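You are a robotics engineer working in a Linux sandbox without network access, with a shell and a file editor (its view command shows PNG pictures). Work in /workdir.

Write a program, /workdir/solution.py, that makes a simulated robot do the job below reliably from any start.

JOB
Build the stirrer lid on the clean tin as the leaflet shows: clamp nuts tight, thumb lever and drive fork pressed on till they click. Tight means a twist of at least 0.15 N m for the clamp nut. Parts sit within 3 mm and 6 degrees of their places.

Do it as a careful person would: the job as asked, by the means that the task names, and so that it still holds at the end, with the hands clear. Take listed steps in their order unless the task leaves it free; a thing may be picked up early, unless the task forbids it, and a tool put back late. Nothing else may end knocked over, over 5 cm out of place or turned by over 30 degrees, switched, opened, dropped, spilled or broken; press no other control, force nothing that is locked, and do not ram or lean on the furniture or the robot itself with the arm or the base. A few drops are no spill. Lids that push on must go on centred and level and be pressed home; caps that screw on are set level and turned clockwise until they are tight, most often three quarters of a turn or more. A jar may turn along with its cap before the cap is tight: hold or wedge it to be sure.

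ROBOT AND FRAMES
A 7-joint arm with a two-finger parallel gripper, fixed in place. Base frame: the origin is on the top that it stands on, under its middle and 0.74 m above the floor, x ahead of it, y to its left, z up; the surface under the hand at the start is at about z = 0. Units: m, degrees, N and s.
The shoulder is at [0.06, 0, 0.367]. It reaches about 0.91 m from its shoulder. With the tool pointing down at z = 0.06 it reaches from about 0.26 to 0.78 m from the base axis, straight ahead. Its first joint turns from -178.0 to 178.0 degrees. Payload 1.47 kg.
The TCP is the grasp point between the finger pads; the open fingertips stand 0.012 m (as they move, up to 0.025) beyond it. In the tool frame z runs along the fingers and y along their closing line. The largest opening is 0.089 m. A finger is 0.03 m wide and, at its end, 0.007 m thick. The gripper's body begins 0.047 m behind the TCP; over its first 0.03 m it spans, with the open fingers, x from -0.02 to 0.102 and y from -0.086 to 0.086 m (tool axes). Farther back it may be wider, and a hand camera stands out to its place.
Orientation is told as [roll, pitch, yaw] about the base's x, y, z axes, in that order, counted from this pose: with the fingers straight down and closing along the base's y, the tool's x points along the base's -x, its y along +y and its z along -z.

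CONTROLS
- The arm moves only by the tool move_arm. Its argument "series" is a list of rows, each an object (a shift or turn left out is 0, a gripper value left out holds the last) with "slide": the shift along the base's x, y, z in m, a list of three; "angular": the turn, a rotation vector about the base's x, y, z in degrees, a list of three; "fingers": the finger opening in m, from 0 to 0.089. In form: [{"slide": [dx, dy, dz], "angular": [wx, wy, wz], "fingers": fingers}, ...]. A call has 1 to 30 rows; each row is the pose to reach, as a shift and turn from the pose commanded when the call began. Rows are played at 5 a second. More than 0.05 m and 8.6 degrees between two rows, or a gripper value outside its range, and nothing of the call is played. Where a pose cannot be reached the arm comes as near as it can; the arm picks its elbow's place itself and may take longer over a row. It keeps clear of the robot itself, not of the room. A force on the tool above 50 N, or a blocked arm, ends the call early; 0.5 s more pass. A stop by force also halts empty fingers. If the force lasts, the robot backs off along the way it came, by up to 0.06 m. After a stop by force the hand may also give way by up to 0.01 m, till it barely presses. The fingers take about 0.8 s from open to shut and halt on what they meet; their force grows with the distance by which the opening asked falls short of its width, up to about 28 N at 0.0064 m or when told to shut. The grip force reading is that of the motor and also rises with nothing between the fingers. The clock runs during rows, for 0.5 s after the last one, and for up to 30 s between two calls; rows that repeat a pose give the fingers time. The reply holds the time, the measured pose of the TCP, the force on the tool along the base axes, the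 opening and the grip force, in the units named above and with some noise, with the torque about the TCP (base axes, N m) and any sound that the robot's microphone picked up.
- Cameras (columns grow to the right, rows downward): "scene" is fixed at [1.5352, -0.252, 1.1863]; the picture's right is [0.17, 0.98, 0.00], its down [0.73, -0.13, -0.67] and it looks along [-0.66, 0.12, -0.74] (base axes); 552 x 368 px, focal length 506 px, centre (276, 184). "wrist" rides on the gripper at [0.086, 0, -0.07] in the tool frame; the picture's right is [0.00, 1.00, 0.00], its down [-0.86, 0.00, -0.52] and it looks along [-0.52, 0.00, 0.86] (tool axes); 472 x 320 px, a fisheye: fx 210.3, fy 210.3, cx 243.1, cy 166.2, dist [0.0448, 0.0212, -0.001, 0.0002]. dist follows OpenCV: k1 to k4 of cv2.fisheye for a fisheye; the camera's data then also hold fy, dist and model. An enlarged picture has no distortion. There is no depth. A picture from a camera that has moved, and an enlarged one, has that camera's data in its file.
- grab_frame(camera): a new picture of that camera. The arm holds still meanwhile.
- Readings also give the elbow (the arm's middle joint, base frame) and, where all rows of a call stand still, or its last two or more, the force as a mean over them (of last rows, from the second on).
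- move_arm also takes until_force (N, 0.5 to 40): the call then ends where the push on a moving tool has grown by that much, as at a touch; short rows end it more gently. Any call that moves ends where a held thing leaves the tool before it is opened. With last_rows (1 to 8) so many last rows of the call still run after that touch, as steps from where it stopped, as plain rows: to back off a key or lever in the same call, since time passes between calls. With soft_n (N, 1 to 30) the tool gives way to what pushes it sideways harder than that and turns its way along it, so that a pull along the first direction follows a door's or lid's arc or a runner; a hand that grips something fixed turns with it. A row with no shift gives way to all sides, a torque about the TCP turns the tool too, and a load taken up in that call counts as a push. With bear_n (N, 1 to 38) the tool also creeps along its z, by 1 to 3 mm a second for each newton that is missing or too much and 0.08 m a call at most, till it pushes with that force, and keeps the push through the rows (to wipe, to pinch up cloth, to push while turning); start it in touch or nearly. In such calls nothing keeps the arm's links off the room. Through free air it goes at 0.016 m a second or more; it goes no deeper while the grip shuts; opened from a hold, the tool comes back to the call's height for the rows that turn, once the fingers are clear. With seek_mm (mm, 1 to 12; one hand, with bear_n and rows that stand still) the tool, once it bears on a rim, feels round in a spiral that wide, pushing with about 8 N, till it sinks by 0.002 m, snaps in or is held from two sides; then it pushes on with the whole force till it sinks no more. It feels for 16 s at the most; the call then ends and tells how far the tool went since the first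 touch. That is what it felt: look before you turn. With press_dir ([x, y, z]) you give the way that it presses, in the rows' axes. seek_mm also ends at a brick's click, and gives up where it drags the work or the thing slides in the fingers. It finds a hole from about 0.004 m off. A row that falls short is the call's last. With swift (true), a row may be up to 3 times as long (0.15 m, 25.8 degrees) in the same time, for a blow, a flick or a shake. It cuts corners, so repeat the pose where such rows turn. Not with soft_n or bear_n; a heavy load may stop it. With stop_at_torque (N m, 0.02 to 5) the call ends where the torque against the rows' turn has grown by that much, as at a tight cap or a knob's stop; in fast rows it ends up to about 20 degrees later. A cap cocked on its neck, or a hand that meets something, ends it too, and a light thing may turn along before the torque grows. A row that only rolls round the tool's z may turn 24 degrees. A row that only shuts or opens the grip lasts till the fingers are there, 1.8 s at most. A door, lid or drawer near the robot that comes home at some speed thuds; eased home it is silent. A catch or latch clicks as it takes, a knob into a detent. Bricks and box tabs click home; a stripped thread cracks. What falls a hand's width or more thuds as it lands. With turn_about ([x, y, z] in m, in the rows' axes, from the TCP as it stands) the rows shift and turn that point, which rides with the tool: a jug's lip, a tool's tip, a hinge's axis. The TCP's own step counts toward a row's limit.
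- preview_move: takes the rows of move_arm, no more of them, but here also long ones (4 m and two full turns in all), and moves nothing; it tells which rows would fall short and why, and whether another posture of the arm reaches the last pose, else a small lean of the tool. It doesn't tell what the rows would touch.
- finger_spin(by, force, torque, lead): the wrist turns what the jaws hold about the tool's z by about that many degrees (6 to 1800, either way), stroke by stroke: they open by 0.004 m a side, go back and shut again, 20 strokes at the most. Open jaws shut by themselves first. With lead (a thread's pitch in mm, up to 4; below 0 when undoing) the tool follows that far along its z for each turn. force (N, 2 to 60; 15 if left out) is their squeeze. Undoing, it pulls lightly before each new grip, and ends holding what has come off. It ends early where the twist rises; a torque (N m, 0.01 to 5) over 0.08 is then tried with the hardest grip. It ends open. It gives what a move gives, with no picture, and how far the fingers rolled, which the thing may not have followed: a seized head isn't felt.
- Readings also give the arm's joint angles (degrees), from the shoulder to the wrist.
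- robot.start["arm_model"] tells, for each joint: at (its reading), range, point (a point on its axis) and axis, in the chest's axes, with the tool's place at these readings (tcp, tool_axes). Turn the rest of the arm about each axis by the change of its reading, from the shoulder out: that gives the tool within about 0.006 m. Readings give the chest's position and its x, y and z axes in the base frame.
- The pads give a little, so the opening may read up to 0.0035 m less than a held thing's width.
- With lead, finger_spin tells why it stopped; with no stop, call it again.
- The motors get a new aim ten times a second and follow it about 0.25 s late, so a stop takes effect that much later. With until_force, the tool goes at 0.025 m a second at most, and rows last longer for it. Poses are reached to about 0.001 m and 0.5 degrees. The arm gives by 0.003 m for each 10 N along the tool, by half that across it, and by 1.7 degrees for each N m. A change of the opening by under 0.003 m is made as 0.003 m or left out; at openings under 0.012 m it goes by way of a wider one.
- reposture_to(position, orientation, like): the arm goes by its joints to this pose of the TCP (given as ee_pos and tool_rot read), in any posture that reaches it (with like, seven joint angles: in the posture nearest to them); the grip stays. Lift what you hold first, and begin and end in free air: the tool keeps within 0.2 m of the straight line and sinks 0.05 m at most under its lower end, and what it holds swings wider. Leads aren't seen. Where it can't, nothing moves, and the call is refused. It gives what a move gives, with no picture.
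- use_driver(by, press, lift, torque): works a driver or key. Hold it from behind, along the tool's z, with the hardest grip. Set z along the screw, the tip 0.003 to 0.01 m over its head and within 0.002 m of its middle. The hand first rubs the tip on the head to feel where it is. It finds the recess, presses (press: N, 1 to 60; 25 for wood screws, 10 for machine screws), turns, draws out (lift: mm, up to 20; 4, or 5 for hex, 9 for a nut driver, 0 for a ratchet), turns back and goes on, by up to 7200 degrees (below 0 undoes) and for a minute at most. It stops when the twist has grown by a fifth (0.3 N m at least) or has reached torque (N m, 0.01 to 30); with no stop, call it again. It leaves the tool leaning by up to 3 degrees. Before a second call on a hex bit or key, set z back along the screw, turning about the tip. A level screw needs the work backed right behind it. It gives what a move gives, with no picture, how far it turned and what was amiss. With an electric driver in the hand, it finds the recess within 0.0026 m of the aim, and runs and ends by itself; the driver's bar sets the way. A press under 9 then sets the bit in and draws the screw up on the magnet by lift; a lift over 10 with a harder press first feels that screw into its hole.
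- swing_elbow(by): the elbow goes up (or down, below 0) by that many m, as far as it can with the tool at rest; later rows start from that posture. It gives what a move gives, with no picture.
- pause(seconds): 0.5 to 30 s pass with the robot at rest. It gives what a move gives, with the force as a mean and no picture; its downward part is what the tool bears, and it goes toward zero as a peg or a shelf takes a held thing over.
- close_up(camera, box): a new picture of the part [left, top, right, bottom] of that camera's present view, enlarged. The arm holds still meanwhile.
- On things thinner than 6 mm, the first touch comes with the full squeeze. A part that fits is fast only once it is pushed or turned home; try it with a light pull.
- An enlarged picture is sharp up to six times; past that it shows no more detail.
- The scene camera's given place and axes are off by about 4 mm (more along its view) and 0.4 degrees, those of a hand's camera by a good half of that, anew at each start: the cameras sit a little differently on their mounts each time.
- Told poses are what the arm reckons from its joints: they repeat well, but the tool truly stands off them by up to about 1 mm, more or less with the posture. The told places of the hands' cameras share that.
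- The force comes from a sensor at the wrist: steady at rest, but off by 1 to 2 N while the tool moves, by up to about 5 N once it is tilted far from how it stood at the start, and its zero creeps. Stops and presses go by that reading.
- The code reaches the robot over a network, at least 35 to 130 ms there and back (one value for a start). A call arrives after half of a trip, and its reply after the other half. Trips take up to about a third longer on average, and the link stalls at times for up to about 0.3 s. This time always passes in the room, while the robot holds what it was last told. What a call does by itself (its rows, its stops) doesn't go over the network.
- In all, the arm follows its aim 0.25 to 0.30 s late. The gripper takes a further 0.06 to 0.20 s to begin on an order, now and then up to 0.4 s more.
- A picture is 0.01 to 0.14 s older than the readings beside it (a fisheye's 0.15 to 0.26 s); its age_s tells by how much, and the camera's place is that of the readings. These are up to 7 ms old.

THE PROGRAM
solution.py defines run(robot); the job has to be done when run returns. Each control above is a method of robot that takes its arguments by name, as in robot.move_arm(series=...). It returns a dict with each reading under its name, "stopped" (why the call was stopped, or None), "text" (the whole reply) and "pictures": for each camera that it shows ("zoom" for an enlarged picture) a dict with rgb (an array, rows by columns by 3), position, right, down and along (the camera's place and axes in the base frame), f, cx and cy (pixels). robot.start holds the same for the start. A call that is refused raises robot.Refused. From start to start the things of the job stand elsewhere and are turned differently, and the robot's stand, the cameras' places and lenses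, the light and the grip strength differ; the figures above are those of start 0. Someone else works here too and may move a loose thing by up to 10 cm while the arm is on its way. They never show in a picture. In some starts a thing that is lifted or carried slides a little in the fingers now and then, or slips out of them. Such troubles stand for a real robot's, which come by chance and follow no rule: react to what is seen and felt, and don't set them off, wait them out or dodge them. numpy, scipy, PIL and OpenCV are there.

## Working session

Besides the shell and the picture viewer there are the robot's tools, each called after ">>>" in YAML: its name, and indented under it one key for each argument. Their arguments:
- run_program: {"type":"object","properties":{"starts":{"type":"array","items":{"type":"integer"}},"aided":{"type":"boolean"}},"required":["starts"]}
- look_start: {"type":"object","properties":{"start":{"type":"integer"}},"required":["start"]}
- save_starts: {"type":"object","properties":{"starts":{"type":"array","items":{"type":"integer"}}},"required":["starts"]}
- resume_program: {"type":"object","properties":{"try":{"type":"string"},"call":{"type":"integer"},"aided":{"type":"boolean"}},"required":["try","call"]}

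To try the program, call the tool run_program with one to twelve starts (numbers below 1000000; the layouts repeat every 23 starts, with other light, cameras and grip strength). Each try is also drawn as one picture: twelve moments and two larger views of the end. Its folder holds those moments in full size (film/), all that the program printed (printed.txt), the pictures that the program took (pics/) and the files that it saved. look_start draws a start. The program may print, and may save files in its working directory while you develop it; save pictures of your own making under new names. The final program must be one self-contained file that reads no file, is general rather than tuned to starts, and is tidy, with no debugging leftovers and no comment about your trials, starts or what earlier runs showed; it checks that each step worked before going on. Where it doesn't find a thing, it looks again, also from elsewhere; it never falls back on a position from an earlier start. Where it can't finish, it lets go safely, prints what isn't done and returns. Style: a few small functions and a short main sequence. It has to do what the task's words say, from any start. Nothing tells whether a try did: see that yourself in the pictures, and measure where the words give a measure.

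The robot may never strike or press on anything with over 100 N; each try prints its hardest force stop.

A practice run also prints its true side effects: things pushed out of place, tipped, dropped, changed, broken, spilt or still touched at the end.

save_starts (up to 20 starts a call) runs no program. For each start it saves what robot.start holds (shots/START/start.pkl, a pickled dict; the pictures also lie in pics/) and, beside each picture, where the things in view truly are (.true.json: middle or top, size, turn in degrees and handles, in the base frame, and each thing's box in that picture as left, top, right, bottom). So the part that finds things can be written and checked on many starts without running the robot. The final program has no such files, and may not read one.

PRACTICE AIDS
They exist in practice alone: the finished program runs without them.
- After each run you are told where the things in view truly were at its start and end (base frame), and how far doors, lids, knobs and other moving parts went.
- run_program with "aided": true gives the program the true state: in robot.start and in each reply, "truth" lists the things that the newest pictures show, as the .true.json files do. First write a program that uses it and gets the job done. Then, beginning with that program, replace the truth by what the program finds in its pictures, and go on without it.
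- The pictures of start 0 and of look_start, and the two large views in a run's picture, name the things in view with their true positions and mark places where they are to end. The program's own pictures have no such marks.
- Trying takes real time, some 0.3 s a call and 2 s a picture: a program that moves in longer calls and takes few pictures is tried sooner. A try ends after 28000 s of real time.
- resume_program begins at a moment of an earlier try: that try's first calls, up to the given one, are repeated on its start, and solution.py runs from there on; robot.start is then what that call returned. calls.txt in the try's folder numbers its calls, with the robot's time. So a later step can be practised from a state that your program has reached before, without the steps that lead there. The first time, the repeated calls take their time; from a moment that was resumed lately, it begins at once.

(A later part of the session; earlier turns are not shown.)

```bash
cd /workdir && ls && wc -l src/*.py && cat src/a_geom.py src/b_models.py
```

```text
__pycache__
build.py
core.py
dev.py
dev_runs
devlib.py
lib0.py
m1.py
m2.py
meas.py
mont.py
pics
py
runs
shots
solution.py
src
start0
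t_over.py
t_plan.py
tmp
  151 src/a_geom.py
  129 src/b_models.py
  238 src/c_vision.py
  153 src/d_arm.py
  144 src/e_plan.py
  815 total
import itertools
from dataclasses import dataclass, field
from functools import lru_cache

import cv2
import numpy as np
from numpy.linalg import inv, norm
from scipy.spatial.transform import Rotation

# Lengths are in mm and angles in degrees; a pose is a 4 x 4 matrix.

X, Y, Z = np.eye(3)


def pose(place=(0, 0, 0), turn=(0, 0, 0)):
    """Pose from a place and a rotation vector."""
    T = np.eye(4)
    T[:3, :3] = Rotation.from_rotvec(np.radians(turn)).as_matrix()
    T[:3, 3] = place
    return T


def turned(axis, angle):
    return pose(turn=axis * angle)


def turn_of(T):
    return np.degrees(Rotation.from_matrix(T[..., :3, :3]).as_rotvec())


def carry(T, points):
    """The points moved by a pose, or by each of several poses."""
    return points @ np.swapaxes(T[..., :3, :3], -1, -2) + (T[:3, 3] if T.ndim == 2 else T[:, None, :3, 3])


def raised(T, height):
    return pose(Z * height) @ T


def unit(v):
    return v / (norm(v, axis=-1, keepdims=True) + 1e-12)


# ---------------------------------------------------------------- shapes

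def box(x, y, z, corner=0.0, frame=np.eye(4), sign=1):
    """A block over three ranges, with rounded upright corners; sign -1 cuts it away."""
    low, high = np.transpose([x, y, z])
    return frame @ pose((low + high) / 2), np.abs(high - low) / 2, corner, sign


def rod(radius, z, x=0.0, y=0.0, frame=np.eye(4), sign=1):
    return box((x - radius, x + radius), (y - radius, y + radius), z, radius, frame, sign)


def outline(half, corner, step):
    """Points round a rounded rectangle, and their outward normals."""
    points, normals = [], []
    for k, (sx, sy) in enumerate([(1, 1), (-1, 1), (-1, -1), (1, -1)]):
        centre = (half[:2] - corner) * (sx, sy)
        arc = (np.arange(n := round(1.57 * corner / step)) + 0.5) / max(n, 1)
        for a in (k + arc) * np.pi / 2:
            normals.append((np.cos(a), np.sin(a)))
            points.append(centre + corner * np.array(normals[-1]))
        out = np.array([(0, 1), (-1, 0), (0, -1), (1, 0)][k])
        length = 2 * (half[k % 2] - corner)
        for s in (np.arange(n := int(np.ceil(length / step - 1e-6))) + 0.5) / max(n, 1):
            normals.append(out)
            points.append(centre + corner * out + s * length * np.array([-out[1], out[0]]))
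    return np.pad(np.reshape(points, (-1, 2)), ((0, 0), (0, 1))), np.pad(np.reshape(normals, (-1, 2)), ((0, 0), (0, 1)))


class Shape:
    """A union of blocks, less the cut ones. It knows its distance field and its edges."""

    def __init__(self, *blocks, step=2.0):
        frames, halves, corners, signs = map(np.array, zip(*blocks))
        self.blocks, self.step = blocks, step
        self.into = inv(frames).astype(np.float32)
        self.half, self.corner, self.solid = halves.astype(np.float32), corners.astype(np.float32), signs > 0
        rims, uprights = [], []
        for T, half, corner, sign in blocks:
            R = T[:3, :3]
            points, normals = outline(half, corner, step)
            for end in (-1, 1):
                rims.append(np.hstack([carry(T, points + end * half[2] * Z), normals @ R.T,
                                       np.tile(end * R[:, 2], (len(points), 1))]))
            count = int(np.ceil(2 * half[2] / step))
            centres = {(sx * (half[0] - corner) + 0.0, sy * (half[1] - corner) + 0.0) for sx in (-1, 1) for sy in (-1, 1)}
            for (x, y), z in itertools.product(centres, (np.arange(count) + 0.5) / count * 2 - 1):
                if corner == 0:
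                    rims.append([np.r_[carry(T, np.array([x, y, z * half[2]])), R[:, 0], R[:, 1]]])
                elif sign > 0:
                    uprights.append(np.r_[carry(T, np.array([x, y, z * half[2]])), R[:, 2], corner])
        point, a, b = np.split(np.vstack(rims), 3, axis=1)
        filled = sum(self.distance(point + 0.2 * (i * a + j * b)) < 0 for i in (-1, 1) for j in (-1, 1))
        self.points, self.tangents = point[filled % 2 == 1], np.cross(a, b)[filled % 2 == 1]
        self.uprights = np.reshape(uprights, (-1, 7))
        self.middle = (self.points.min(0) + self.points.max(0)) / 2
        self.radius = norm(self.points - self.middle, axis=1).max()
        cloud = np.random.default_rng(0).uniform(self.points.min(0), self.points.max(0), (3000, 3))
        self.core = cloud[self.distance(cloud) < -0.5][:60]

    def distance(self, points):
        """Signed distance, a little short of the true one off the corners."""
        p = np.reshape(points, (-1, 3)).astype(np.float32).T
        q = np.abs(self.into[:, :3, :3] @ p + self.into[:, :3, 3:]) - self.half[..., None]
        r = self.corner[:, None]
        x, y = q[:, 0] + r, q[:, 1] + r
        d = np.maximum(np.hypot(np.maximum(x, 0), np.maximum(y, 0)) + np.minimum(np.maximum(x, y), 0) - r, q[:, 2])
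        d = np.maximum(d[self.solid].min(0), -d[~self.solid].min(0, initial=np.inf))
        return d.reshape(np.shape(points)[:-1])

    def free_way(self, points, ends):
        """How far one gets from each point toward its end before entering the shape; infinite if all the way."""
        length = norm(ends - points, axis=1)
        rays, gone = (ends - points) / length[:, None], np.full(len(points), 0.6)
        hit, live = np.zeros(len(points), bool), np.arange(len(points))
        while len(live):
            d = self.distance(points[live] + rays[live] * gone[live, None])
            hit[live] = d < -0.08
            gone[live] += np.where(d < -0.08, d, np.maximum(d, np.minimum(0.5 * gone[live], 2)))
            live = live[~hit[live] & (gone[live] < length[live])]
        return np.where(hit, gone, np.inf)

    def hides(self, points, eye):
        return np.isfinite(self.free_way(points, eye))

    def edges(self, eye):
        """The edge points and their directions that are seen from the eye."""
        centre, axis, radius = np.split(self.uprights, [3, 6], axis=1)
        toward = eye - centre
        toward -= axis * np.sum(toward * axis, 1, keepdims=True)
        cos = np.minimum(radius / (norm(toward, axis=1, keepdims=True) + 1e-9), 1)
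        sides = np.vstack([centre + radius * (cos * unit(toward) + s * np.sqrt(1 - cos ** 2) * unit(np.cross(axis, toward)))
                           for s in (-1, 1)])
        bare = self.distance(sides) > -0.02
        points = np.vstack([self.points, sides[bare]])
        tangents = np.vstack([self.tangents, np.vstack([axis, axis])[bare]])
        seen = ~self.hides(points, eye) & (np.abs(np.sum(unit(eye - points) * tangents, 1)) < 0.97)
        return points[seen], tangents[seen]

    def skin(self, step):
        """Points all over the surface."""
        points = []
        for T, half, corner, _ in self.blocks:
            for inset in np.arange(0, half[:2].min(), step):
                ring = outline(half - inset, max(corner - inset, 0), step)[0]
                points += [carry(T, ring + z * Z) for z in np.linspace(-1, 1, 2 if inset else 2 + int(2 * half[2] / step)) * half[2]]
        points = np.vstack(points)
        return points[self.distance(points) > -0.1]


FINGERTIP = 25.0  # how far the nearly shut fingertips stand beyond the TCP


def fingertip(opening):
    return FINGERTIP - 56.3 + np.sqrt(56.3 ** 2 - (opening / 2 - 8.5) ** 2)


@lru_cache(None)
def finger_shape(opening):
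    """The fingers and their links in the tool frame."""
    tip, y = fingertip(opening), opening / 2
    fingers = [box(x, (s * (y + y0), s * (y + y1)), z) for s in (-1, 1) for x, y0, y1, z in [
        ((-16, 16), 0, 7, (tip - 41, tip)), ((-8.5, 8.5), 5, 13.5, (tip - 41, tip - 8)),
        ((-15, 15), 1, 19, (-50, tip - 40)), ((-9, 9), 10, 36, (-60, tip - 48))]]
    return Shape(*fingers, box((-9, 9), (-55 - 0.75 * y, 55 + 0.75 * y), (-85, tip - 55)), step=6)


PALM = Shape(box((-28, 35), (-54, 54), (-90, -45), 12), box((-39, 41), (-55, 55), (-155, -90), 20),
             box((-58, -30), (-28, 28), (-122, -77)), rod(45, (-290, -155)), box((35, 90), (-8, 8), (-135, -85)),
             box((-15, 15), (-15, 15), (-28, 4), frame=pose((86, 0, -70), (0, -31, 0))), step=8)
STAND = Shape(box((-137, 137), (-137, 213), (0, 100)), rod(68, (100, 430), 60), rod(35, (100, 900), -100, 165), step=20)
STUDS = [turned(Z, a) for a in (55, 125, -125, -55)]  # seen from the lid's middle, 44 mm out

JIG = Shape(box((-94.5, 115), (-75, 75), (0, 5.5)), rod(60, (5.5, 24)), rod(55.1, (24, 132)),
            rod(51, (12, 132), sign=-1), box((65.6, 77.3), (-19.5, 19.5), (5.5, 130), 1.5),
            *[rod(2.5, (130, 146.5), 71.5, y) for y in (-15, 15)], step=4)
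PADDLE = Shape(rod(49.3, (0, 5)), rod(43, (0, 5), sign=-1), rod(7.1, (5, 49)), rod(3.95, (49, 181)),
               *[box((7, 44.5), (-1, 1), (-19, 19), frame=turned(Z, a) @ pose((0, 0, 25), (20, 0, 0))) for a in (0, 180)],
               step=3)
LID = Shape(rod(50, (0, 10)), rod(57.8, (10, 13.8)), rod(12.75, (13.8, 32.3)), rod(4.45, (0, 32.3), sign=-1),
            box((-72.2, -19.7), (-16.6, 16.6), (13.8, 24.1)), box((-67.8, -23.4), (-13.55, 13.55), (19.9, 24.1), sign=-1),
            box((22.3, 37.5), (-7.6, 7.6), (13.8, 43.6), 1), box((26.3, 33.5), (-3.6, 3.6), (43.6, 52.7)),
            box((51.3, 124.2), (-10.6, 10.6), (10.2, 24.1), 2), rod(2.7, (24.1, 34.6), 61.9),
            *[rod(2.85, (13.8, 36.5), 44, frame=T) for T in STUDS],
            *[box((48, 56), (y - 1.2, y + 1.2), (13.8, 17), frame=T) for T in STUDS for y in (-10.5, 10.5)], step=2.5)
SEAL = Shape(rod(9.95, (0, 13.9)), rod(4.4, (0, 13.9), sign=-1), step=1.3)
CLAMP = Shape(box((-9, 21.8), (-7.85, 7.85), (0, 11.7)), box((15.7, 21.8), (-7.85, 7.85), (-11.7, 0)),
              rod(3.6, (0, 11.7), sign=-1), step=1.6)
NUT = Shape(rod(7, (0, 13.6)), rod(11, (13.6, 27.2)), rod(3.1, (0, 11), sign=-1), step=1.3)
SLIDE = Shape(box((-20.8, 20.8), (-12.35, 12.35), (0, 4)), box((-6.8, 6.8), (-5.85, 5.85), (4, 23.8), 1.5), step=1.6)
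SPRING = Shape(rod(6.7, (0, 17.8)), rod(5.4, (0, 17.8), sign=-1), step=1.3)
LEVER = Shape(box((-9.5, 72.1), (-8.85, 8.85), (0, 11.5), 2), box((-4.4, 4.4), (-4.4, 4.4), (0, 11.5), sign=-1))
FORK = Shape(rod(9, (0, 11)), rod(4.35, (0, 11), sign=-1), box((-23.8, 23.8), (-5.9, 5.9), (11, 18.9)),
             *[box((s * 17.3, s * 23.8), (-4.6, 4.6), (18.9, 29.2)) for s in (-1, 1)], step=1.6)
REST = Shape(box((-100, 100), (-13.5, 13.5), (0, 12)), step=4)
PAGE = pose((0, -96, 1.5), (-29.6, 0, 0))
LEAFLET = Shape(box((-210, 210), (-96, 96), (0, 1.5)), box((-210, 210), (0, 3), (0, 304), frame=PAGE),
                *[box((x + 0.8, x + 99.8), (-0.5, 0), (z + 0.8, z + 87.5), frame=PAGE)
                  for x in (-201.2, -100.6, 0, 100.6) for z in (7.5, 95.8, 184.1)],
                box((105, 196), (-1, 0), (12, 75), frame=PAGE), step=10)


def flats(axis, width, centre, half, cost=0):
    """A place for the pads: the closing direction, the width, and points on the plane midway between the faces."""
    grid = np.stack(np.meshgrid(*[np.linspace(-h, h, 7 if h else 1) for h in half]), -1).reshape(-1, 3)
    return [(axis, width, grid + centre, cost)]


def barrel(radius, centre, half, cost=0, every=15):
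    """Places for the pads on an upright cylinder."""
    return [flats(carry(turned(Z, angle), X), 2 * radius, centre, Z * half, cost)[0] for angle in range(0, 180, every)]


@dataclass(eq=False)
class Kind:
    """A sort of thing. The rests are the turns in which it can lie on the table, the usual one first."""
    name: str
    shape: Shape
    hue: float = None  # the angle of its tint from red toward yellow; grey things have none
    rests: list = field(default_factory=lambda: [(0, 0, 0)])
    fold: int = 1  # how often in a turn about its z it looks the same
    count: int = 1
    shiny: bool = False
    pinches: list = ()

    def __post_init__(self):
        turns = [pose(turn=turn) for turn in self.rests]
        spans = [carry(T, self.shape.points) for T in turns]
        self.rests = [pose(-(p.min(0) + p.max(0) * (1, 1, 0)) * (0.5, 0.5, 1)) @ T for T, p in zip(turns, spans)]

    def contrast(self, colours):
        """The channels in which its edges show best."""
        if self.shiny:
            return np.dstack([0.4 * colours[..., 0], np.tanh(colours[..., 1:] / 0.7)])
        return colours * np.float32([1.7, 1.3, 1.3])

    def paint(self, colours):
        """How well each colour suits it, from 0 to 1."""
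        red, yellow = np.moveaxis(np.nan_to_num(colours[..., 1:]), -1, 0)
        strength = np.hypot(red, yellow)
        if self.hue is None:
            return np.clip((0.4 - strength) / 0.25, 0, 1)
        off = np.abs((np.degrees(np.arctan2(yellow, red)) - self.hue + 180) % 360 - 180)
        return np.clip((strength - 0.12) / 0.15, 0, 1) * np.clip((22 - off) / 10, 0, 1)


ROUND = 24
KINDS = {kind.name: kind for kind in [
    Kind("jig", JIG),
    Kind("leaflet", LEAFLET),
    Kind("lid", LID, pinches=barrel(12.9, Z * 25, 6) + flats(Y, 15.6, (30, 0, 34), (6, 0, 8)) + flats(X, 15.6, (30, 0, 37), (0, 6, 5))
         + [pinch for T in STUDS for pinch in barrel(3, carry(T, 44 * X + 29 * Z), 7, 6, 30)]),
    Kind("clamp rest", REST, 58, fold=2),
    Kind("paddle", PADDLE, fold=2, pinches=barrel(4, Z * 165, 13)),
    Kind("lever", LEVER, -3, pinches=flats(Y, 18, (5, 0, 7), (12, 0, 4))),
    Kind("seal", SEAL, 180, fold=ROUND, pinches=barrel(10, Z * 8.5, 4.5)),
    Kind("clamp", CLAMP, 48, [(0, -26, 0)], count=4, pinches=flats(Y, 16, (6, 0, 7.5), (12, 0, 3.5))),
    Kind("nut", NUT, 78, [(0, -90, 0), (0, 0, 0)], ROUND, 4, shiny=True, pinches=barrel(11, Z * 22, 5)),
    Kind("slide", SLIDE, fold=2, pinches=flats(Y, 12, (0, 0, 17), (5, 0, 6)) + flats(X, 14, (0, 0, 17), (0, 4, 6))),
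    Kind("fork", FORK, None, [(100.5, 0, 0), (0, 0, 0)], 2,
         pinches=flats(X, 48, (0, 0, 19), (0, 5, 7)) + flats(Y, 18, (0, 0, 7), (0, 0, 4))),
    Kind("spring", SPRING, fold=ROUND, pinches=barrel(6.9, Z * 12, 5))]}


@dataclass(eq=False)
class Thing:
    kind: Kind
    pose: np.ndarray
    score: float = 0.0  # how well it matched the pictures

    @property
    def middle(self):
        return carry(self.pose, self.kind.shape.middle)

    def hides(self, points, eye):
        back = inv(self.pose)
        return self.kind.shape.hides(carry(back, points), carry(back, eye))
```

```bash
cd /workdir && cat src/c_vision.py
```

```text
# ---------------------------------------------------------------- seeing

@dataclass
class Camera:
    """What is learnt about the hand camera: its true pose seen from the told one, and the tint of the table."""
    mount: np.ndarray = field(default_factory=pose)
    white: np.ndarray = field(default_factory=lambda: np.zeros(2, np.float32))


class Picture:
    """A flat picture from the hand camera; its channels are brightness, red over green and green over blue, as logarithms."""

    def __init__(self, logs, told, camera, focal, centre, tool, opening):
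        self.told, self.camera, self.focal, self.centre = told, camera, focal, centre
        self.tool, self.opening, self.maps = tool, opening, {}
        logs = cv2.GaussianBlur(logs, (0, 0), 0.8)
        self.image = np.dstack([logs.mean(2), -np.diff(logs, axis=2)])

    @property
    def pose(self):
        return self.told @ self.camera.mount

    @property
    def eye(self):
        return self.pose[:3, 3]

    def project(self, points):
        seen = carry(inv(self.pose), points)
        return seen[..., :2] / np.maximum(seen[..., 2:], 1) * self.focal + self.centre

    def sample(self, pixels):
        """The colours at a table of pixels, with the table as white; not a number outside."""
        colours = cv2.remap(self.image, pixels.astype(np.float32), None, cv2.INTER_LINEAR, borderValue=(np.nan,) * 3)
        return colours - np.r_[np.float32(0), self.camera.white]

    def frames(self, points):
        pixels = self.project(points)
        return ((pixels > 3) & (pixels < np.subtract(self.image.shape[1::-1], 4))).all(1)

    def shows(self, points, others):
        """Which points lie in the picture, with neither the fingers nor other things in front."""
        shown, back, eye = self.frames(points), inv(self.tool), self.eye
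        shown[shown] = ~finger_shape(round(self.opening)).hides(carry(back, points[shown]), carry(back, eye))
        for other in others:
            near = shown & (norm(np.cross(unit(points - eye), other.middle - eye), axis=1) < other.kind.shape.radius)
            if near.any():
                shown[near] = ~other.hides(points[near], eye)
        return shown

    def clues(self, kind, shrink):
        """At a smaller scale: eight maps of how clear an edge lies in each direction, and one of the kind's paint."""
        if self.maps.get("of") != (kind, shrink):
            small = cv2.resize(self.image, None, fx=1 / shrink, fy=1 / shrink, interpolation=cv2.INTER_AREA)
            small[..., 1:] -= self.camera.white
            dy, dx = np.nan_to_num(np.gradient(kind.contrast(small), axis=(0, 1)))
            xx, xy, yy = (cv2.GaussianBlur((a * b).sum(2), (0, 0), 0.8) for a, b in [(dx, dx), (dx, dy), (dy, dy)])
            maps = [np.maximum((xx - yy) * np.cos(a) + 2 * xy * np.sin(a), 0) / (xx + yy + 0.03 ** 2)
                    for a in np.arange(8, dtype=np.float32) * np.pi / 4]
            maps = np.array([*(cv2.GaussianBlur(m * m, (0, 0), 0.8) for m in maps), kind.paint(small)], np.float32)
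            maps[:, [0, -1]] = maps[..., [0, -1]] = -1  # the border stands for all that is outside
            self.maps = {"of": (kind, shrink), "clues": maps}
        return self.maps["clues"]

    def find_edges(self, kind, points, tangents, reach):
        """For edge points: the way across each, how far that way an edge is seen, how clear it is, and a pixel's size."""
        across, pixels = unit(np.cross(points - self.eye, tangents)), self.project(points)
        normal, along = (self.project(points + 0.01 * way) - pixels for way in (across, tangents))
        size = 0.01 / (norm(normal, axis=1) + 1e-9)
        reach = max(2, reach / np.median(size))
        steps = np.arange(-2 * round(reach) - 3, 2 * round(reach) + 4) / 2
        lines = pixels[:, None] + steps[:, None] * unit(normal)[:, None]
        profile = kind.contrast(sum(self.sample(lines + k * unit(along)[:, None]) for k in (-1.5, 0, 1.5)) / 3)
        slope = np.nan_to_num(norm(profile[:, 2:] - profile[:, :-2], axis=2))
        before, here, after, steps = slope[:, :-2], slope[:, 1:-1], slope[:, 2:], steps[2:-2]
        merit = np.sqrt(here) * np.exp(-(steps / reach) ** 2) * (here > after) * (here >= before)
        best = np.arange(len(points)), merit.argmax(1)
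        shift = steps[best[1]] + 0.25 * (before - after)[best] / np.minimum((before - 2 * here + after)[best], -1e-9)
        clear = np.clip((here[best] - 0.02) / 0.06, 0, 1) * (merit[best] > 0)
        return across, np.where(clear > 0, shift, 0) * size, clear, size


def seen_edges(thing, picture, others):
    """The thing's edge points and directions, in its own frame, that the picture should show."""
    if not picture.frames(carry(thing.pose, thing.kind.shape.points)).any():
        return np.zeros((2, 0, 3))
    points, tangents = thing.kind.shape.edges(carry(inv(thing.pose), picture.eye))
    shown = picture.shows(carry(thing.pose, points), [other for other in others if other is not thing])
    return points[shown], tangents[shown]


def painted(thing, pictures, others):
    """How much of the thing's outline is filled with its colour."""
    core, marks = carry(thing.pose, thing.kind.shape.core), [[0.5]]
    for picture in pictures:
        points = core[picture.shows(core, [other for other in others if other is not thing])]
        if len(points):
            marks.append(thing.kind.paint(picture.sample(picture.project(points)[None]))[0])
    return np.concatenate(marks).mean()


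ON_TABLE = (20, 20, 0.5, 0.2, 0.2, 20)


def fit(thing, pictures, others, reach, spread=ON_TABLE, axes=np.eye(3), mount_spread=(0,) * 6):
    """Moves the thing till its edges lie on those in the pictures, and scores the match from 0 to 1.

    The spreads tell how far the thing (along and about the axes) and the camera may be from where they are thought."""
    stiffness, camera = 0.1 / (np.r_[spread, mount_spread] + 1e-4) ** 2, pictures[0].camera
    start, middle, mount, change = thing.pose, thing.middle, camera.mount, np.zeros(12)
    for turn, reach in enumerate(np.geomspace(reach, 0.6, 8)):
        if turn in (0, 4):
            views = [(picture, *seen_edges(thing, picture, others)) for picture in pictures]
            views = [view for view in views if len(view[1]) > 10]
        H, g, marks = np.diag(stiffness), -stiffness * change, []
        for picture, points, tangents in views:
            points, R = carry(thing.pose, points), picture.pose[:3, :3]
            across, shift, clear, size = picture.find_edges(thing.kind, points, tangents @ thing.pose[:3, :3].T, reach)
            J = np.hstack([across @ axes, np.radians(np.cross(points - thing.middle, across)) @ axes,
                           -across @ R, -np.radians(np.cross(points - picture.eye, across)) @ R])
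            weight = clear / (1 + (shift / np.maximum(0.5 * reach, size)) ** 2) ** 2 / np.maximum(size / 0.4, 1) ** 2
            weight *= min(1, 30 / len(points))
            H, g = H + J.T @ (J * weight[:, None]), g + J.T @ (weight * shift)
            marks.append(clear * np.exp(-0.5 * (shift / np.maximum(0.35, 0.8 * size)) ** 2))
        change += np.linalg.solve(H, g)
        thing.pose = pose(middle + axes @ change[:3], axes @ change[3:6]) @ pose(-middle) @ start
        camera.mount = mount @ pose(change[6:9], change[9:])
    match = sum(map(np.sum, marks)) / (sum(map(len, marks)) + 0.1 * len(thing.kind.shape.points))
    thing.score = match * painted(thing, [view[0] for view in views], others)
    return thing.score


@lru_cache(None)
def sketch(shape, direction):
    """Some of the edges that are seen from a direction, which is given in whole numbers."""
    points, tangents = shape.edges(shape.middle + unit(np.array(direction) + 0.01) * max(300, 4 * shape.radius))
    some = np.random.default_rng(0).permutation(len(points))[:64]
    return points[some], tangents[some]


def sweep(kind, turns, spots, picture, shrink):
    """For such a thing at some neighbouring spots in each of the turns: the match, and the share that is in the picture."""
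    maps, spot, core = picture.clues(kind, shrink), spots.mean(0), kind.shape.core[:16]
    height, width = maps.shape[1:]
    lens = np.c_[np.eye(3, 2) * picture.focal, np.r_[picture.centre + 0.5, shrink]] / shrink @ inv(picture.pose)[:3]
    shifts, results = np.float32(lens[:, :3] @ (spots - spot).T)[:, None], []
    turns = pose(spot) @ turns
    for T, toward in zip(lens @ turns, unit((inv(turns) @ np.r_[picture.eye, 1])[:, :3] - kind.shape.middle)):
        points, tangents = sketch(kind.shape, tuple(np.round(4 * toward)))
        seen, ahead = carry(T, np.vstack([points, core])), tangents @ T[:, :3].T
        along = ahead * seen[:len(points), 2:] - seen[:len(points)] * ahead[:, 2:]
        layers = np.full((len(seen), 1), 8, np.int32)
        layers[:len(points), 0] = np.round(np.arctan2(along[:, 1], along[:, 0]) / np.pi * 8 + 4) % 8
        x, y, z = shifts + np.float32(seen).T[..., None]
        u, v = (np.clip(a / np.maximum(z, 1), 0, size - 1).astype(np.int32) for a, size in [(x, width), (y, height)])
        edges, paint = np.split(maps.take((layers * height + v) * width + u), [len(points)])
        results.append([np.maximum(edges, 0).mean(0) * np.abs(paint).mean(0) ** 2, (edges >= 0).mean(0)])
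    return np.transpose(results, (1, 2, 0))


def promising(kind, points, picture, shrink, window):
    """Which points have the kind's paint near them and, if it is grey, crossing edges."""
    maps, framed = np.maximum(picture.clues(kind, shrink), 0), picture.frames(points)
    good = cv2.blur(maps[8], (5, 5)) > 0.3
    if kind.hue is None:
        edges = np.array([cv2.blur(m, (2 * window, 2 * window)) for m in maps[:8]])
        good = (np.minimum(edges[:4], edges[4:]).max(0) > 0.018) & (cv2.blur(maps[8], (window, window)) > 0.7)
    u, v = (picture.project(points[framed]) / shrink - 0.5).astype(int).T
    framed[framed] = good[v, u]
    return framed


def guesses(kind, rest, pictures, others, area, count):
    """The likeliest poses of such a thing at rest in a level area given by two corners, and how far off they may be."""
    low, high = np.array(area, float)
    girth = norm(carry(rest, kind.shape.points)[:, :2], axis=1).max()
    step = np.clip(girth / 13, 2, 8)
    spots = np.stack(np.meshgrid(*map(np.arange, low[:2], high[:2], (step, step)), low[2]), -1).reshape(-1, 3)
    lift = Z * min(carry(rest, kind.shape.middle)[2], 25)
    yaws = np.arange(0, 360 / (kind.fold if abs(rest[2, 2]) > 0.99 else 1), min(10, 100 * step / girth))
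    turns = np.array([turned(Z, yaw) @ rest for yaw in yaws])
    scales = [picture.focal / norm((low + high) / 2 - picture.eye) for picture in pictures]
    shrinks = [max(1, round(step * scale / 2.6)) for scale in scales]
    likely = np.array([promising(kind, spots + lift, picture, shrink, round(girth * scale / shrink))
                       for picture, scale, shrink in zip(pictures, scales, shrinks)])
    spots, likely = spots[likely.any(0)], likely[:, likely.any(0)]
    framed, shown = np.array([(p.frames(spots + lift), p.shows(spots + lift, others)) for p in pictures]).transpose(1, 0, 2)
    keep = (likely & shown).sum(0) > 0.6 * shown.sum(0)
    spots, open_to = spots[keep], (shown | ~framed)[:, keep]
    sums, cells = np.zeros((2, len(spots), len(turns))), np.floor(spots[:, :2] / max(120, 2 * girth)) @ (1000, 1)
    for (picture, shrink, here), cell in itertools.product(zip(pictures, shrinks, open_to), np.unique(cells)):
        group = here & (cells == cell)
        if any(picture.frames(spots[group] + girth * way / 2).any() for way in (X, -X, Y, -Y)):
            sums[:, group] += sweep(kind, turns, spots[group], picture, shrink)
    scores, best = sums[0] / (sums[1] + 0.4), []
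    while len(best) < count and scores.max(initial=0) > 0.02:
        spot, turn = np.unravel_index(scores.argmax(), scores.shape)
        best.append(pose(spots[spot]) @ turns[turn])
        scores[np.ix_(norm(spots - spots[spot], axis=1) < 4 * step, np.cos(np.radians(yaws - yaws[turn])) > 0.8)] = 0
        scores[norm(spots - spots[spot], axis=1) < girth] *= 0.8
    return best, step


def overlap(thing, other):
    """Whether two things would lie in each other."""
    return any(np.mean(a.kind.shape.distance(carry(inv(a.pose) @ b.pose, b.kind.shape.core)) < 0) > 0.1
               for a, b in [(thing, other), (other, thing)])


def surroundings(thing, margin, pictures, others):
    """The colours seen on the level on which the thing lies, a margin away from it."""
    points = carry(thing.pose, thing.kind.shape.points)
    ring = np.unique(np.argmax(points[:, :2] @ outline(np.ones(3), 1, 0.1)[0][:, :2].T, 0))
    ring = points[ring] + margin * unit((points[ring] - thing.middle) * (1, 1, 0))
    ring[:, 2] = points[:, 2].min()
    return np.vstack([p.sample(p.project(ring)[None])[0, p.shows(ring, [thing, *others])] for p in pictures])


def on_table(thing, pictures, others):
    """How far what lies round the thing has the table's grey, and not the colour of the floor."""
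    return np.r_[KINDS["jig"].paint(surroundings(thing, 10, pictures, others)), 0.5].mean()


def search(kind, pictures, others, area, count, rests):
    """Up to so many things of a kind in the area, the best matches first."""
    trials, found = [], []
    for rest in rests:
        poses, step = guesses(kind, rest, pictures, others, area, 2 + 3 * count)
        for T in poses:
            trials.append(Thing(kind, T))
            trials[-1].score = fit(trials[-1], pictures, others, 1.3 * step) * on_table(trials[-1], pictures, others)
    for picture in pictures:
        picture.maps = {}
    for thing in sorted(trials, key=lambda trial: -trial.score):
        if len(found) < count and not any(overlap(thing, other) for other in [*found, *others]):
            found.append(thing)
    return found
```

```bash
cd /workdir && cat src/d_arm.py src/e_plan.py
```

```text
# ---------------------------------------------------------------- the arm

DOWN = turned(Y, 180)  # the tool when tool_rot reads zero


class Kinematics:
    def __init__(self, start):
        model, chest = start["arm_model"], np.array(start["chest position"]) * 1000
        self.zero = np.radians(model["at"])
        self.low, self.high = np.radians(model["range"]).T
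        self.points, self.axes = np.array(model["point"]) * 1000 + chest, unit(np.array(model["axis"]))
        self.tool = pose(np.array(model["tcp"]) * 1000 + chest)
        self.tool[:3, :3] = np.transpose(model["tool_axes"])
        self.shoulder = self.points[0]

    def forward(self, joints):
        """For rows of joint angles (radians): the tool's poses, and the joints' places and axes."""
        R, shift, points, axes = np.eye(3), np.zeros((len(joints), 3)), [], []
        for point, axis, angle in zip(self.points, self.axes, (joints - self.zero).T[..., None, None]):
            points.append(R @ point + shift)
            axes.append(R @ axis + 0 * shift)
            K = np.cross(np.eye(3), axis)
            R = R @ (np.eye(3) + np.sin(angle) * K + (1 - np.cos(angle)) * (K @ K))
            shift = points[-1] - R @ point
        T = np.tile(np.eye(4), (len(joints), 1, 1))
        T[:, :3, :3], T[:, :3, 3] = R, shift
        return T @ self.tool, np.stack(points, 1), np.stack(axes, 1)

    def solve(self, poses, joints, rounds):
        """Damped least squares from the given joints; tells also which poses were reached with room to spare."""
        ease = np.array([1, 1, 0.25, 1, 1, 1, 3])
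        for _ in range(rounds):
            T, points, axes = self.forward(joints)
            error = np.hstack([poses[:, :3, 3] - T[:, :3, 3], 5 * turn_of(poses @ inv(T))])
            J = ease * np.concatenate([np.cross(axes, T[:, None, :3, 3] - points), 286 * axes], 2).transpose(0, 2, 1)
            Jt = J.transpose(0, 2, 1)
            step = ease * (Jt @ np.linalg.solve(J @ Jt + 300 * np.eye(6), error[..., None]))[..., 0]
            joints = joints + step / np.maximum(1, np.abs(step[:, :6]).max(1, keepdims=True) / 0.4)
            joints[:, 3] = np.maximum(joints[:, 3], np.radians(ELBOW_LIMIT))
        joints[:, 6] = (joints[:, 6] + np.pi) % (2 * np.pi) - np.pi
        spare = np.radians([10, 5, 10, 3, 10, 8, 8])
        inside = (joints > self.low + spare) & (joints < self.high - spare)
        return joints, (norm(error, axis=1) < 1) & inside.all(1) & (joints[:, 5] < np.radians(140))

    def postures(self, poses):
        """An elbow-up posture for each pose, and whether it reaches."""
        poses = np.reshape(poses, (-1, 4, 4))
        joints, found = np.zeros((len(poses), 7)), np.zeros(len(poses), bool)
        for wrist in (70, -50):
            todo = np.flatnonzero(~found)
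            if len(todo):
                seed = np.tile(np.radians([0, 20, 0, 100, 0, wrist, 0.0]), (len(todo), 1))
                away = poses[todo, :3, 3] - 200 * poses[todo, :3, 2] - self.shoulder
                seed[:, 0] = np.arctan2(away[:, 1], away[:, 0])
                slip = inv(self.forward(seed)[0]) @ poses[todo]
                seed[:, 6] = np.arctan2(slip[:, 1, 0] - slip[:, 0, 1], slip[:, 0, 0] + slip[:, 1, 1])
                joints[todo], found[todo] = self.solve(poses[todo], seed, 25)
                found[todo] &= np.abs(joints[todo, 4]) < np.radians(110)
        return joints, found


ELBOW_LIMIT = 36  # the elbow is kept bent by this much, short of the stretched arm
CAMERA = pose((86, 0, -70), (0, -31.16, 0)) @ turned(Z, 90)  # the nominal hand camera in the tool frame


def between(a, b, share):
    """The pose that lies this share of the straight way from a to b."""
    T = pose(turn=share * turn_of(b @ inv(a))) @ a
    T[:3, 3] = a[:3, 3] + share * (b[:3, 3] - a[:3, 3])
    return T


class Arm:
    """The robot's controls in mm and poses, with the last readings."""

    def __init__(self, robot):
        self.robot, self.model = robot, Kinematics(robot.start)
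        self.lens = robot.start["pictures"]["wrist"]
        self.camera = Camera()
        self.note(robot.start)
        self.aim = self.pose

    def note(self, reply):
        self.reply, self.opening = reply, reply["width"] * 1000
        self.pose = pose(np.array(reply["ee_pos"]) * 1000)
        self.pose[:3, :3] = Rotation.from_euler("xyz", reply["tool_rot"], degrees=True).as_matrix() @ DOWN[:3, :3]
        self.joints = np.radians(reply["joint angles"])
        self.force = np.array(reply.get("mean force", reply["ft_force"]))
        return reply

    def line(self, goal, step=35.0, hold=2, opening=None, **options):
        """A straight move in rows of so many mm; tells why it stopped early, or None."""
        count = int(np.ceil(max(norm(goal[:3, 3] - self.aim[:3, 3]) / step, norm(turn_of(goal @ inv(self.aim))) / 7, 1)))
        way = [between(self.aim, goal, k / count) for k in range(1, count + 1)] + [goal] * hold
        for first in range(0, len(way), 30):
            rows = [{"slide": list((T[:3, 3] - self.aim[:3, 3]) / 1000), "angular": list(turn_of(T @ inv(self.aim)))}
                    for T in way[first:first + 30]]
            if opening is not None:
                rows[0]["fingers"] = opening / 1000
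            stopped = self.note(self.robot.move_arm(series=rows, **options))["stopped"]
            self.aim = way[first:first + 30][-1]
            if stopped:
                self.aim = self.pose
                return stopped
        return None

    def swing(self, goal, joints):
        """A move by the joints."""
        angles = Rotation.from_matrix((goal @ DOWN)[:3, :3]).as_euler("xyz", degrees=True)
        reply = self.robot.reposture_to(position=list(goal[:3, 3] / 1000), orientation=list(angles), like=list(np.degrees(joints)))
        self.note(reply)
        self.aim = self.pose if reply["stopped"] else goal
        return reply["stopped"]

    def grip(self, opening):
        self.note(self.robot.move_arm(series=[{"fingers": opening / 1000}]))

    def wait(self, seconds=0.5):
        self.note(self.robot.pause(seconds=seconds))

    def fisheye(self, x, y):
        """The pixel of the hand camera for the direction (x, y, 1)."""
        radius = max(np.hypot(x, y), 1e-9)
        angle = np.arctan(radius)
        scale = angle * np.polyval([*self.lens["dist"][::-1], 1], angle ** 2) / radius
        return self.lens["cx"] + self.lens["f"] * scale * x, self.lens["cy"] + self.lens["fy"] * scale * y

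    def photo(self, low, high, focal):
        """One flat picture of the directions from low to high, put together from close-ups."""
        low, high = np.array(low, float), np.array(high, float)
        size = np.maximum(np.round((high - low) * focal).astype(int), 16)
        counts = np.ceil(size / 520).astype(int)
        span = (high - low) / counts
        rows, columns = self.lens["rgb"].shape[:2]
        image = np.full((size[1], size[0], 3), np.nan, np.float32)
        for tile in itertools.product(*map(range, counts)):
            (x, y), half = low + (np.array(tile) + 0.5) * span, 0.53 * span.max()
            (left, v0), (right, v1) = self.fisheye(x - half, y), self.fisheye(x + half, y)
            left, right = np.clip([left, right], (0, 20), (columns - 20, columns))
            row = np.clip((v0 + v1) / 2, 8, rows - 8)
            zoom = self.robot.close_up(camera="wrist", box=[left, row - 8, right, row + 8])["pictures"]["zoom"]
            shift = (low + 0.5 / focal) * zoom["f"] + (zoom["cx"] - 0.5, zoom["cy"] - 0.5)
            piece = cv2.warpAffine(np.log(zoom["rgb"] + np.float32(12)), np.c_[zoom["f"] / focal * np.eye(2), shift], size,
                                   flags=cv2.INTER_LINEAR | cv2.WARP_INVERSE_MAP, borderValue=(np.nan,) * 3)
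            shared = (piece - image)[np.isfinite(piece + image).all(2)]
            if len(shared):
                piece -= np.median(shared, 0)  # each close-up has its own exposure
            image = np.where(np.isnan(image), piece, image)
        told = pose(np.array(zoom["position"]) * 1000)
        told[:3, :3] = Rotation.from_matrix(np.transpose([zoom["right"], zoom["down"], zoom["along"]])).as_matrix()
        return Picture(image, told, self.camera, focal, -low * focal - 0.5, self.pose, self.opening)


# ---------------------------------------------------------------- planning

@lru_cache(64)
def height_patch(shape, flat_pose):
    """The first cell of a patch of mm cells that covers a shape, and the shape's height over each."""
    T = np.reshape(flat_pose, (4, 4))
    points = carry(T, shape.points)
    low, high = np.floor(points.min(0)).astype(int) - 2, np.ceil(points.max(0)).astype(int) + 2
    tops = np.stack(np.meshgrid(*map(np.arange, low[:2] + 0.5, high[:2]), high[2], indexing="ij"), -1)
    starts, ends = (carry(inv(T), tops.reshape(-1, 3) - Z * drop) for drop in (0, high[2] - low[2]))
    return low[:2], np.maximum(high[2] - shape.free_way(starts, ends), 0).reshape(tops.shape[:2])


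class Relief:
    """The heights of things over the table in mm cells. The hand comes and goes from above, so it only has to stay over these."""
    CORNER, SIZE = np.array([-300, -1000]), np.array([1600, 2000])

    def __init__(self, things):
        self.heights, self.grown = np.zeros(self.SIZE, np.float32), {}
        for thing in things:
            first, patch = height_patch(thing.kind.shape, tuple(thing.pose.flat))
            (x, y), (nx, ny) = first - self.CORNER, patch.shape
            self.heights[x:x + nx, y:y + ny] = np.maximum(self.heights[x:x + nx, y:y + ny], patch)

    def under(self, points, margin):
        """The greatest height within the margin of each point."""
        if margin not in self.grown:
            form = cv2.MORPH_ELLIPSE if margin < 10 else cv2.MORPH_RECT
            self.grown[margin] = cv2.dilate(self.heights, cv2.getStructuringElement(form, (2 * margin + 1,) * 2))
        x, y = np.moveaxis(np.clip(points[..., :2] - self.CORNER, 0, self.SIZE - 1).astype(int), -1, 0)
        return self.grown[margin][x, y]

    def room(self, points, margin):
        """How far the lowest of the points is over all that lies within the margin of it."""
        return (points[..., 2] - self.under(points, margin)).min(-1)


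GAP = 4  # the room left between a thing and each open pad
FINGER_SKIN = np.vstack([finger_shape(2 * GAP).skin(9), Shape(*finger_shape(2 * GAP).blocks[:8], step=2.5).points])
FINGER_SKIN = FINGER_SKIN[(np.arange(len(FINGER_SKIN)) % 3 == 0) | (FINGER_SKIN[:, 2] > 0)]
PALM_SKIN = PALM.skin(11)


def finger_points(tools, widths):
    """Points on the fingers at each tool pose, open round things of these widths."""
    widths = np.reshape(widths, (-1, 1, 1))
    spread = np.sign(FINGER_SKIN[:, 1:2]) * widths / 2 * tools[:, None, :3, 1]
    return carry(tools, FINGER_SKIN) + spread + (fingertip(widths) - fingertip(2 * GAP)) * tools[:, None, :3, 2]


def arm_room(model, relief, joints):
    """How far forearm and wrist stay over things in these postures."""
    elbow, wrist = model.forward(joints)[1][:, [3, 5]].transpose(1, 0, 2)
    return relief.room(np.stack([elbow + share * (wrist - elbow) for share in np.linspace(0, 1, 6)], 1), 65) - 65


def rough_cost(model, tools, widths):
    """What speaks against tool poses before any things are thought of: the table, the tilt, the reach and the wrist's twist."""
    x, z, out = tools[..., :3, 0], tools[..., :3, 2], tools[..., :3, 3] - model.shoulder
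    lowest = tools[..., 2, 3] + fingertip(widths) * z[..., 2] - 16 * np.abs(x[..., 2])
    tilt = np.degrees(np.arccos(np.clip(-z[..., 2], -1, 1)))
    twist = np.sum(unit(x * (1, 1, 0)) * unit(out * (1, 1, 0)), -1)
    wrist = norm(out - 265 * z, axis=-1)
    cost = (tilt / 45) ** 2 + 0.2 * (1 - twist) + 0.5 * np.maximum(3.5 - lowest, 0) + (np.maximum(wrist - 620, 0) / 60) ** 2
    return np.where((lowest > 1.8) & (tilt < 92) & (np.abs(tools[..., 2, 1]) < 0.05) & (wrist < 730), cost, np.inf)


def close_cost(model, relief, tools, widths):
    """What more speaks against tool poses: nearness to things, and whether the arm gets there and up again."""
    fingers = finger_points(tools, widths)
    cost = np.where((relief.room(fingers, 1) > 1.2) & (relief.room(carry(tools, PALM_SKIN), 7) > 6), 0.0, np.inf)
    cost += 1.5 * (relief.room(fingers, 2) < 1.5) + 0.5 * (relief.room(fingers, 3) < 1.7)
    for lift in (0, 60):
        free = np.flatnonzero(np.isfinite(cost))
        if len(free):
            joints, reached = model.postures(raised(tools[free], lift))
            cost[free] += np.where(reached & (arm_room(model, relief, joints) > 0), (joints[:, 6] / 3) ** 6, np.inf)
    return cost


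def grasps_at(pinches):
    """Tool poses in a thing's frame for its pinches, with their widths and with costs for a scant hold."""
    poses, widths, costs = [], [], []
    offsets = np.array([(x, 0, depth) for x in range(-12, 13, 3) for depth in (-1, 0, 1, 2, 3, 4, 5, 6.5, 8, 10, 12, 15, 18)])
    for (axis, width, face, cost), sign, angle in itertools.product(pinches, (1, -1), np.arange(0, 360, 6.5)):
        y = sign * axis
        z = carry(turned(y, (angle + 182) % 364 - 182), unit(np.cross(np.cross(y, -Z if abs(y[2]) < 0.9 else X), y)))
        R = np.c_[np.cross(y, z), y, z]
        on_pad = ((face - face.mean(0)) @ R)[None] + offsets[:, None] * (1, 1, -1)
        held = np.clip(np.minimum(np.minimum(16 - np.abs(on_pad[..., 0]), -on_pad[..., 2]), 38 + on_pad[..., 2]) / 1.5, 0, 1).mean(1)
        good = held > 0.36
        T = np.tile(np.eye(4), (good.sum(), 1, 1))
        T[:, :3, :3], T[:, :3, 3] = R, face.mean(0) - (offsets[good] * (1, 1, -1) + Z * fingertip(width)) @ R.T
        poses.append(T)
        widths.append(np.full(len(T), width))
        costs.append((cost + 4 * (1 - held) ** 2 + (offsets[:, 0] / 16) ** 2 + offsets[:, 2] / 100)[good])
    return tuple(map(np.concatenate, (poses, widths, costs)))


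def best_move(model, reliefs, grasps, start, ends, end_costs):
    """The best grasp with which a thing can be taken at its pose and left at one of the ends: cost, grasp, width and end."""
    poses, widths, costs = grasps
    first = costs + rough_cost(model, start @ poses, widths)
    poses, widths, first = (a[np.isfinite(first)] for a in (poses, widths, first))
    second = np.array([cost + rough_cost(model, end @ poses, widths) for end, cost in zip(ends, end_costs)]).T
    first_known, second_known = np.zeros(first.shape, bool), np.zeros(second.shape, bool)
    for _ in range(80 if second.size else 0):
        total = first + second.min(1)
        top = np.argsort(total)[:min(120, np.isfinite(total).sum())]
        if len(fresh := top[~first_known[top]]) and not first_known[top[:20]].all():
            first[fresh] += close_cost(model, reliefs[0], start @ poses[fresh], widths[fresh])
            first_known[fresh] = True
            continue
        total = np.where(first_known[top, None], first[top, None] + second[top], np.inf)
        g, e = np.unravel_index(np.argsort(total, None)[:min(150, np.isfinite(total).sum())], total.shape)
        g = top[g]
        if not len(g):
            break
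        if second_known[g[0], e[0]]:
            return total.min(), poses[g[0]], widths[g[0]], ends[e[0]]
        g, e = g[~second_known[g, e]], e[~second_known[g, e]]
        second[g, e] += close_cost(model, reliefs[1], ends[e] @ poses[g], widths[g])
        second_known[g, e] = True
    return None


def free_spots(model, things, relief, thing):
    """A few roomy spots, within easy reach and between things that lie on the table, with a cost for each."""
    known = np.float32([point[:2] for other in things if other.middle[2] < 140 for point in [other.middle]])
    hull = cv2.convexHull(known)
    spots = np.array([(x, y, 0) for x in range(0, 800, 20) for y in range(-700, 700, 20)
                      if cv2.pointPolygonTest(hull, (x, y), True) > thing.kind.shape.radius / 2], float).reshape(-1, 3)
    room = cv2.distanceTransform(np.uint8(relief.heights == 0), cv2.DIST_L2, 3)[tuple((spots[:, :2] - relief.CORNER).astype(int).T)]
    room -= thing.kind.shape.radius
    reach = norm((spots - model.shoulder)[:, :2], axis=1)
    costs = (np.maximum(60 - room, 0) / 30) ** 2 + ((reach - 480) / 160) ** 2 + norm(spots - thing.middle, axis=1) / 600
    costs[(room < 12) | (reach > 680)] = np.inf
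    best = []
    while len(best) < 8 and np.isfinite(costs).any():
        best.append((spots[costs.argmin()], costs.min()))
        costs[norm(spots - best[-1][0], axis=1) < 60] = np.inf
    return best
```

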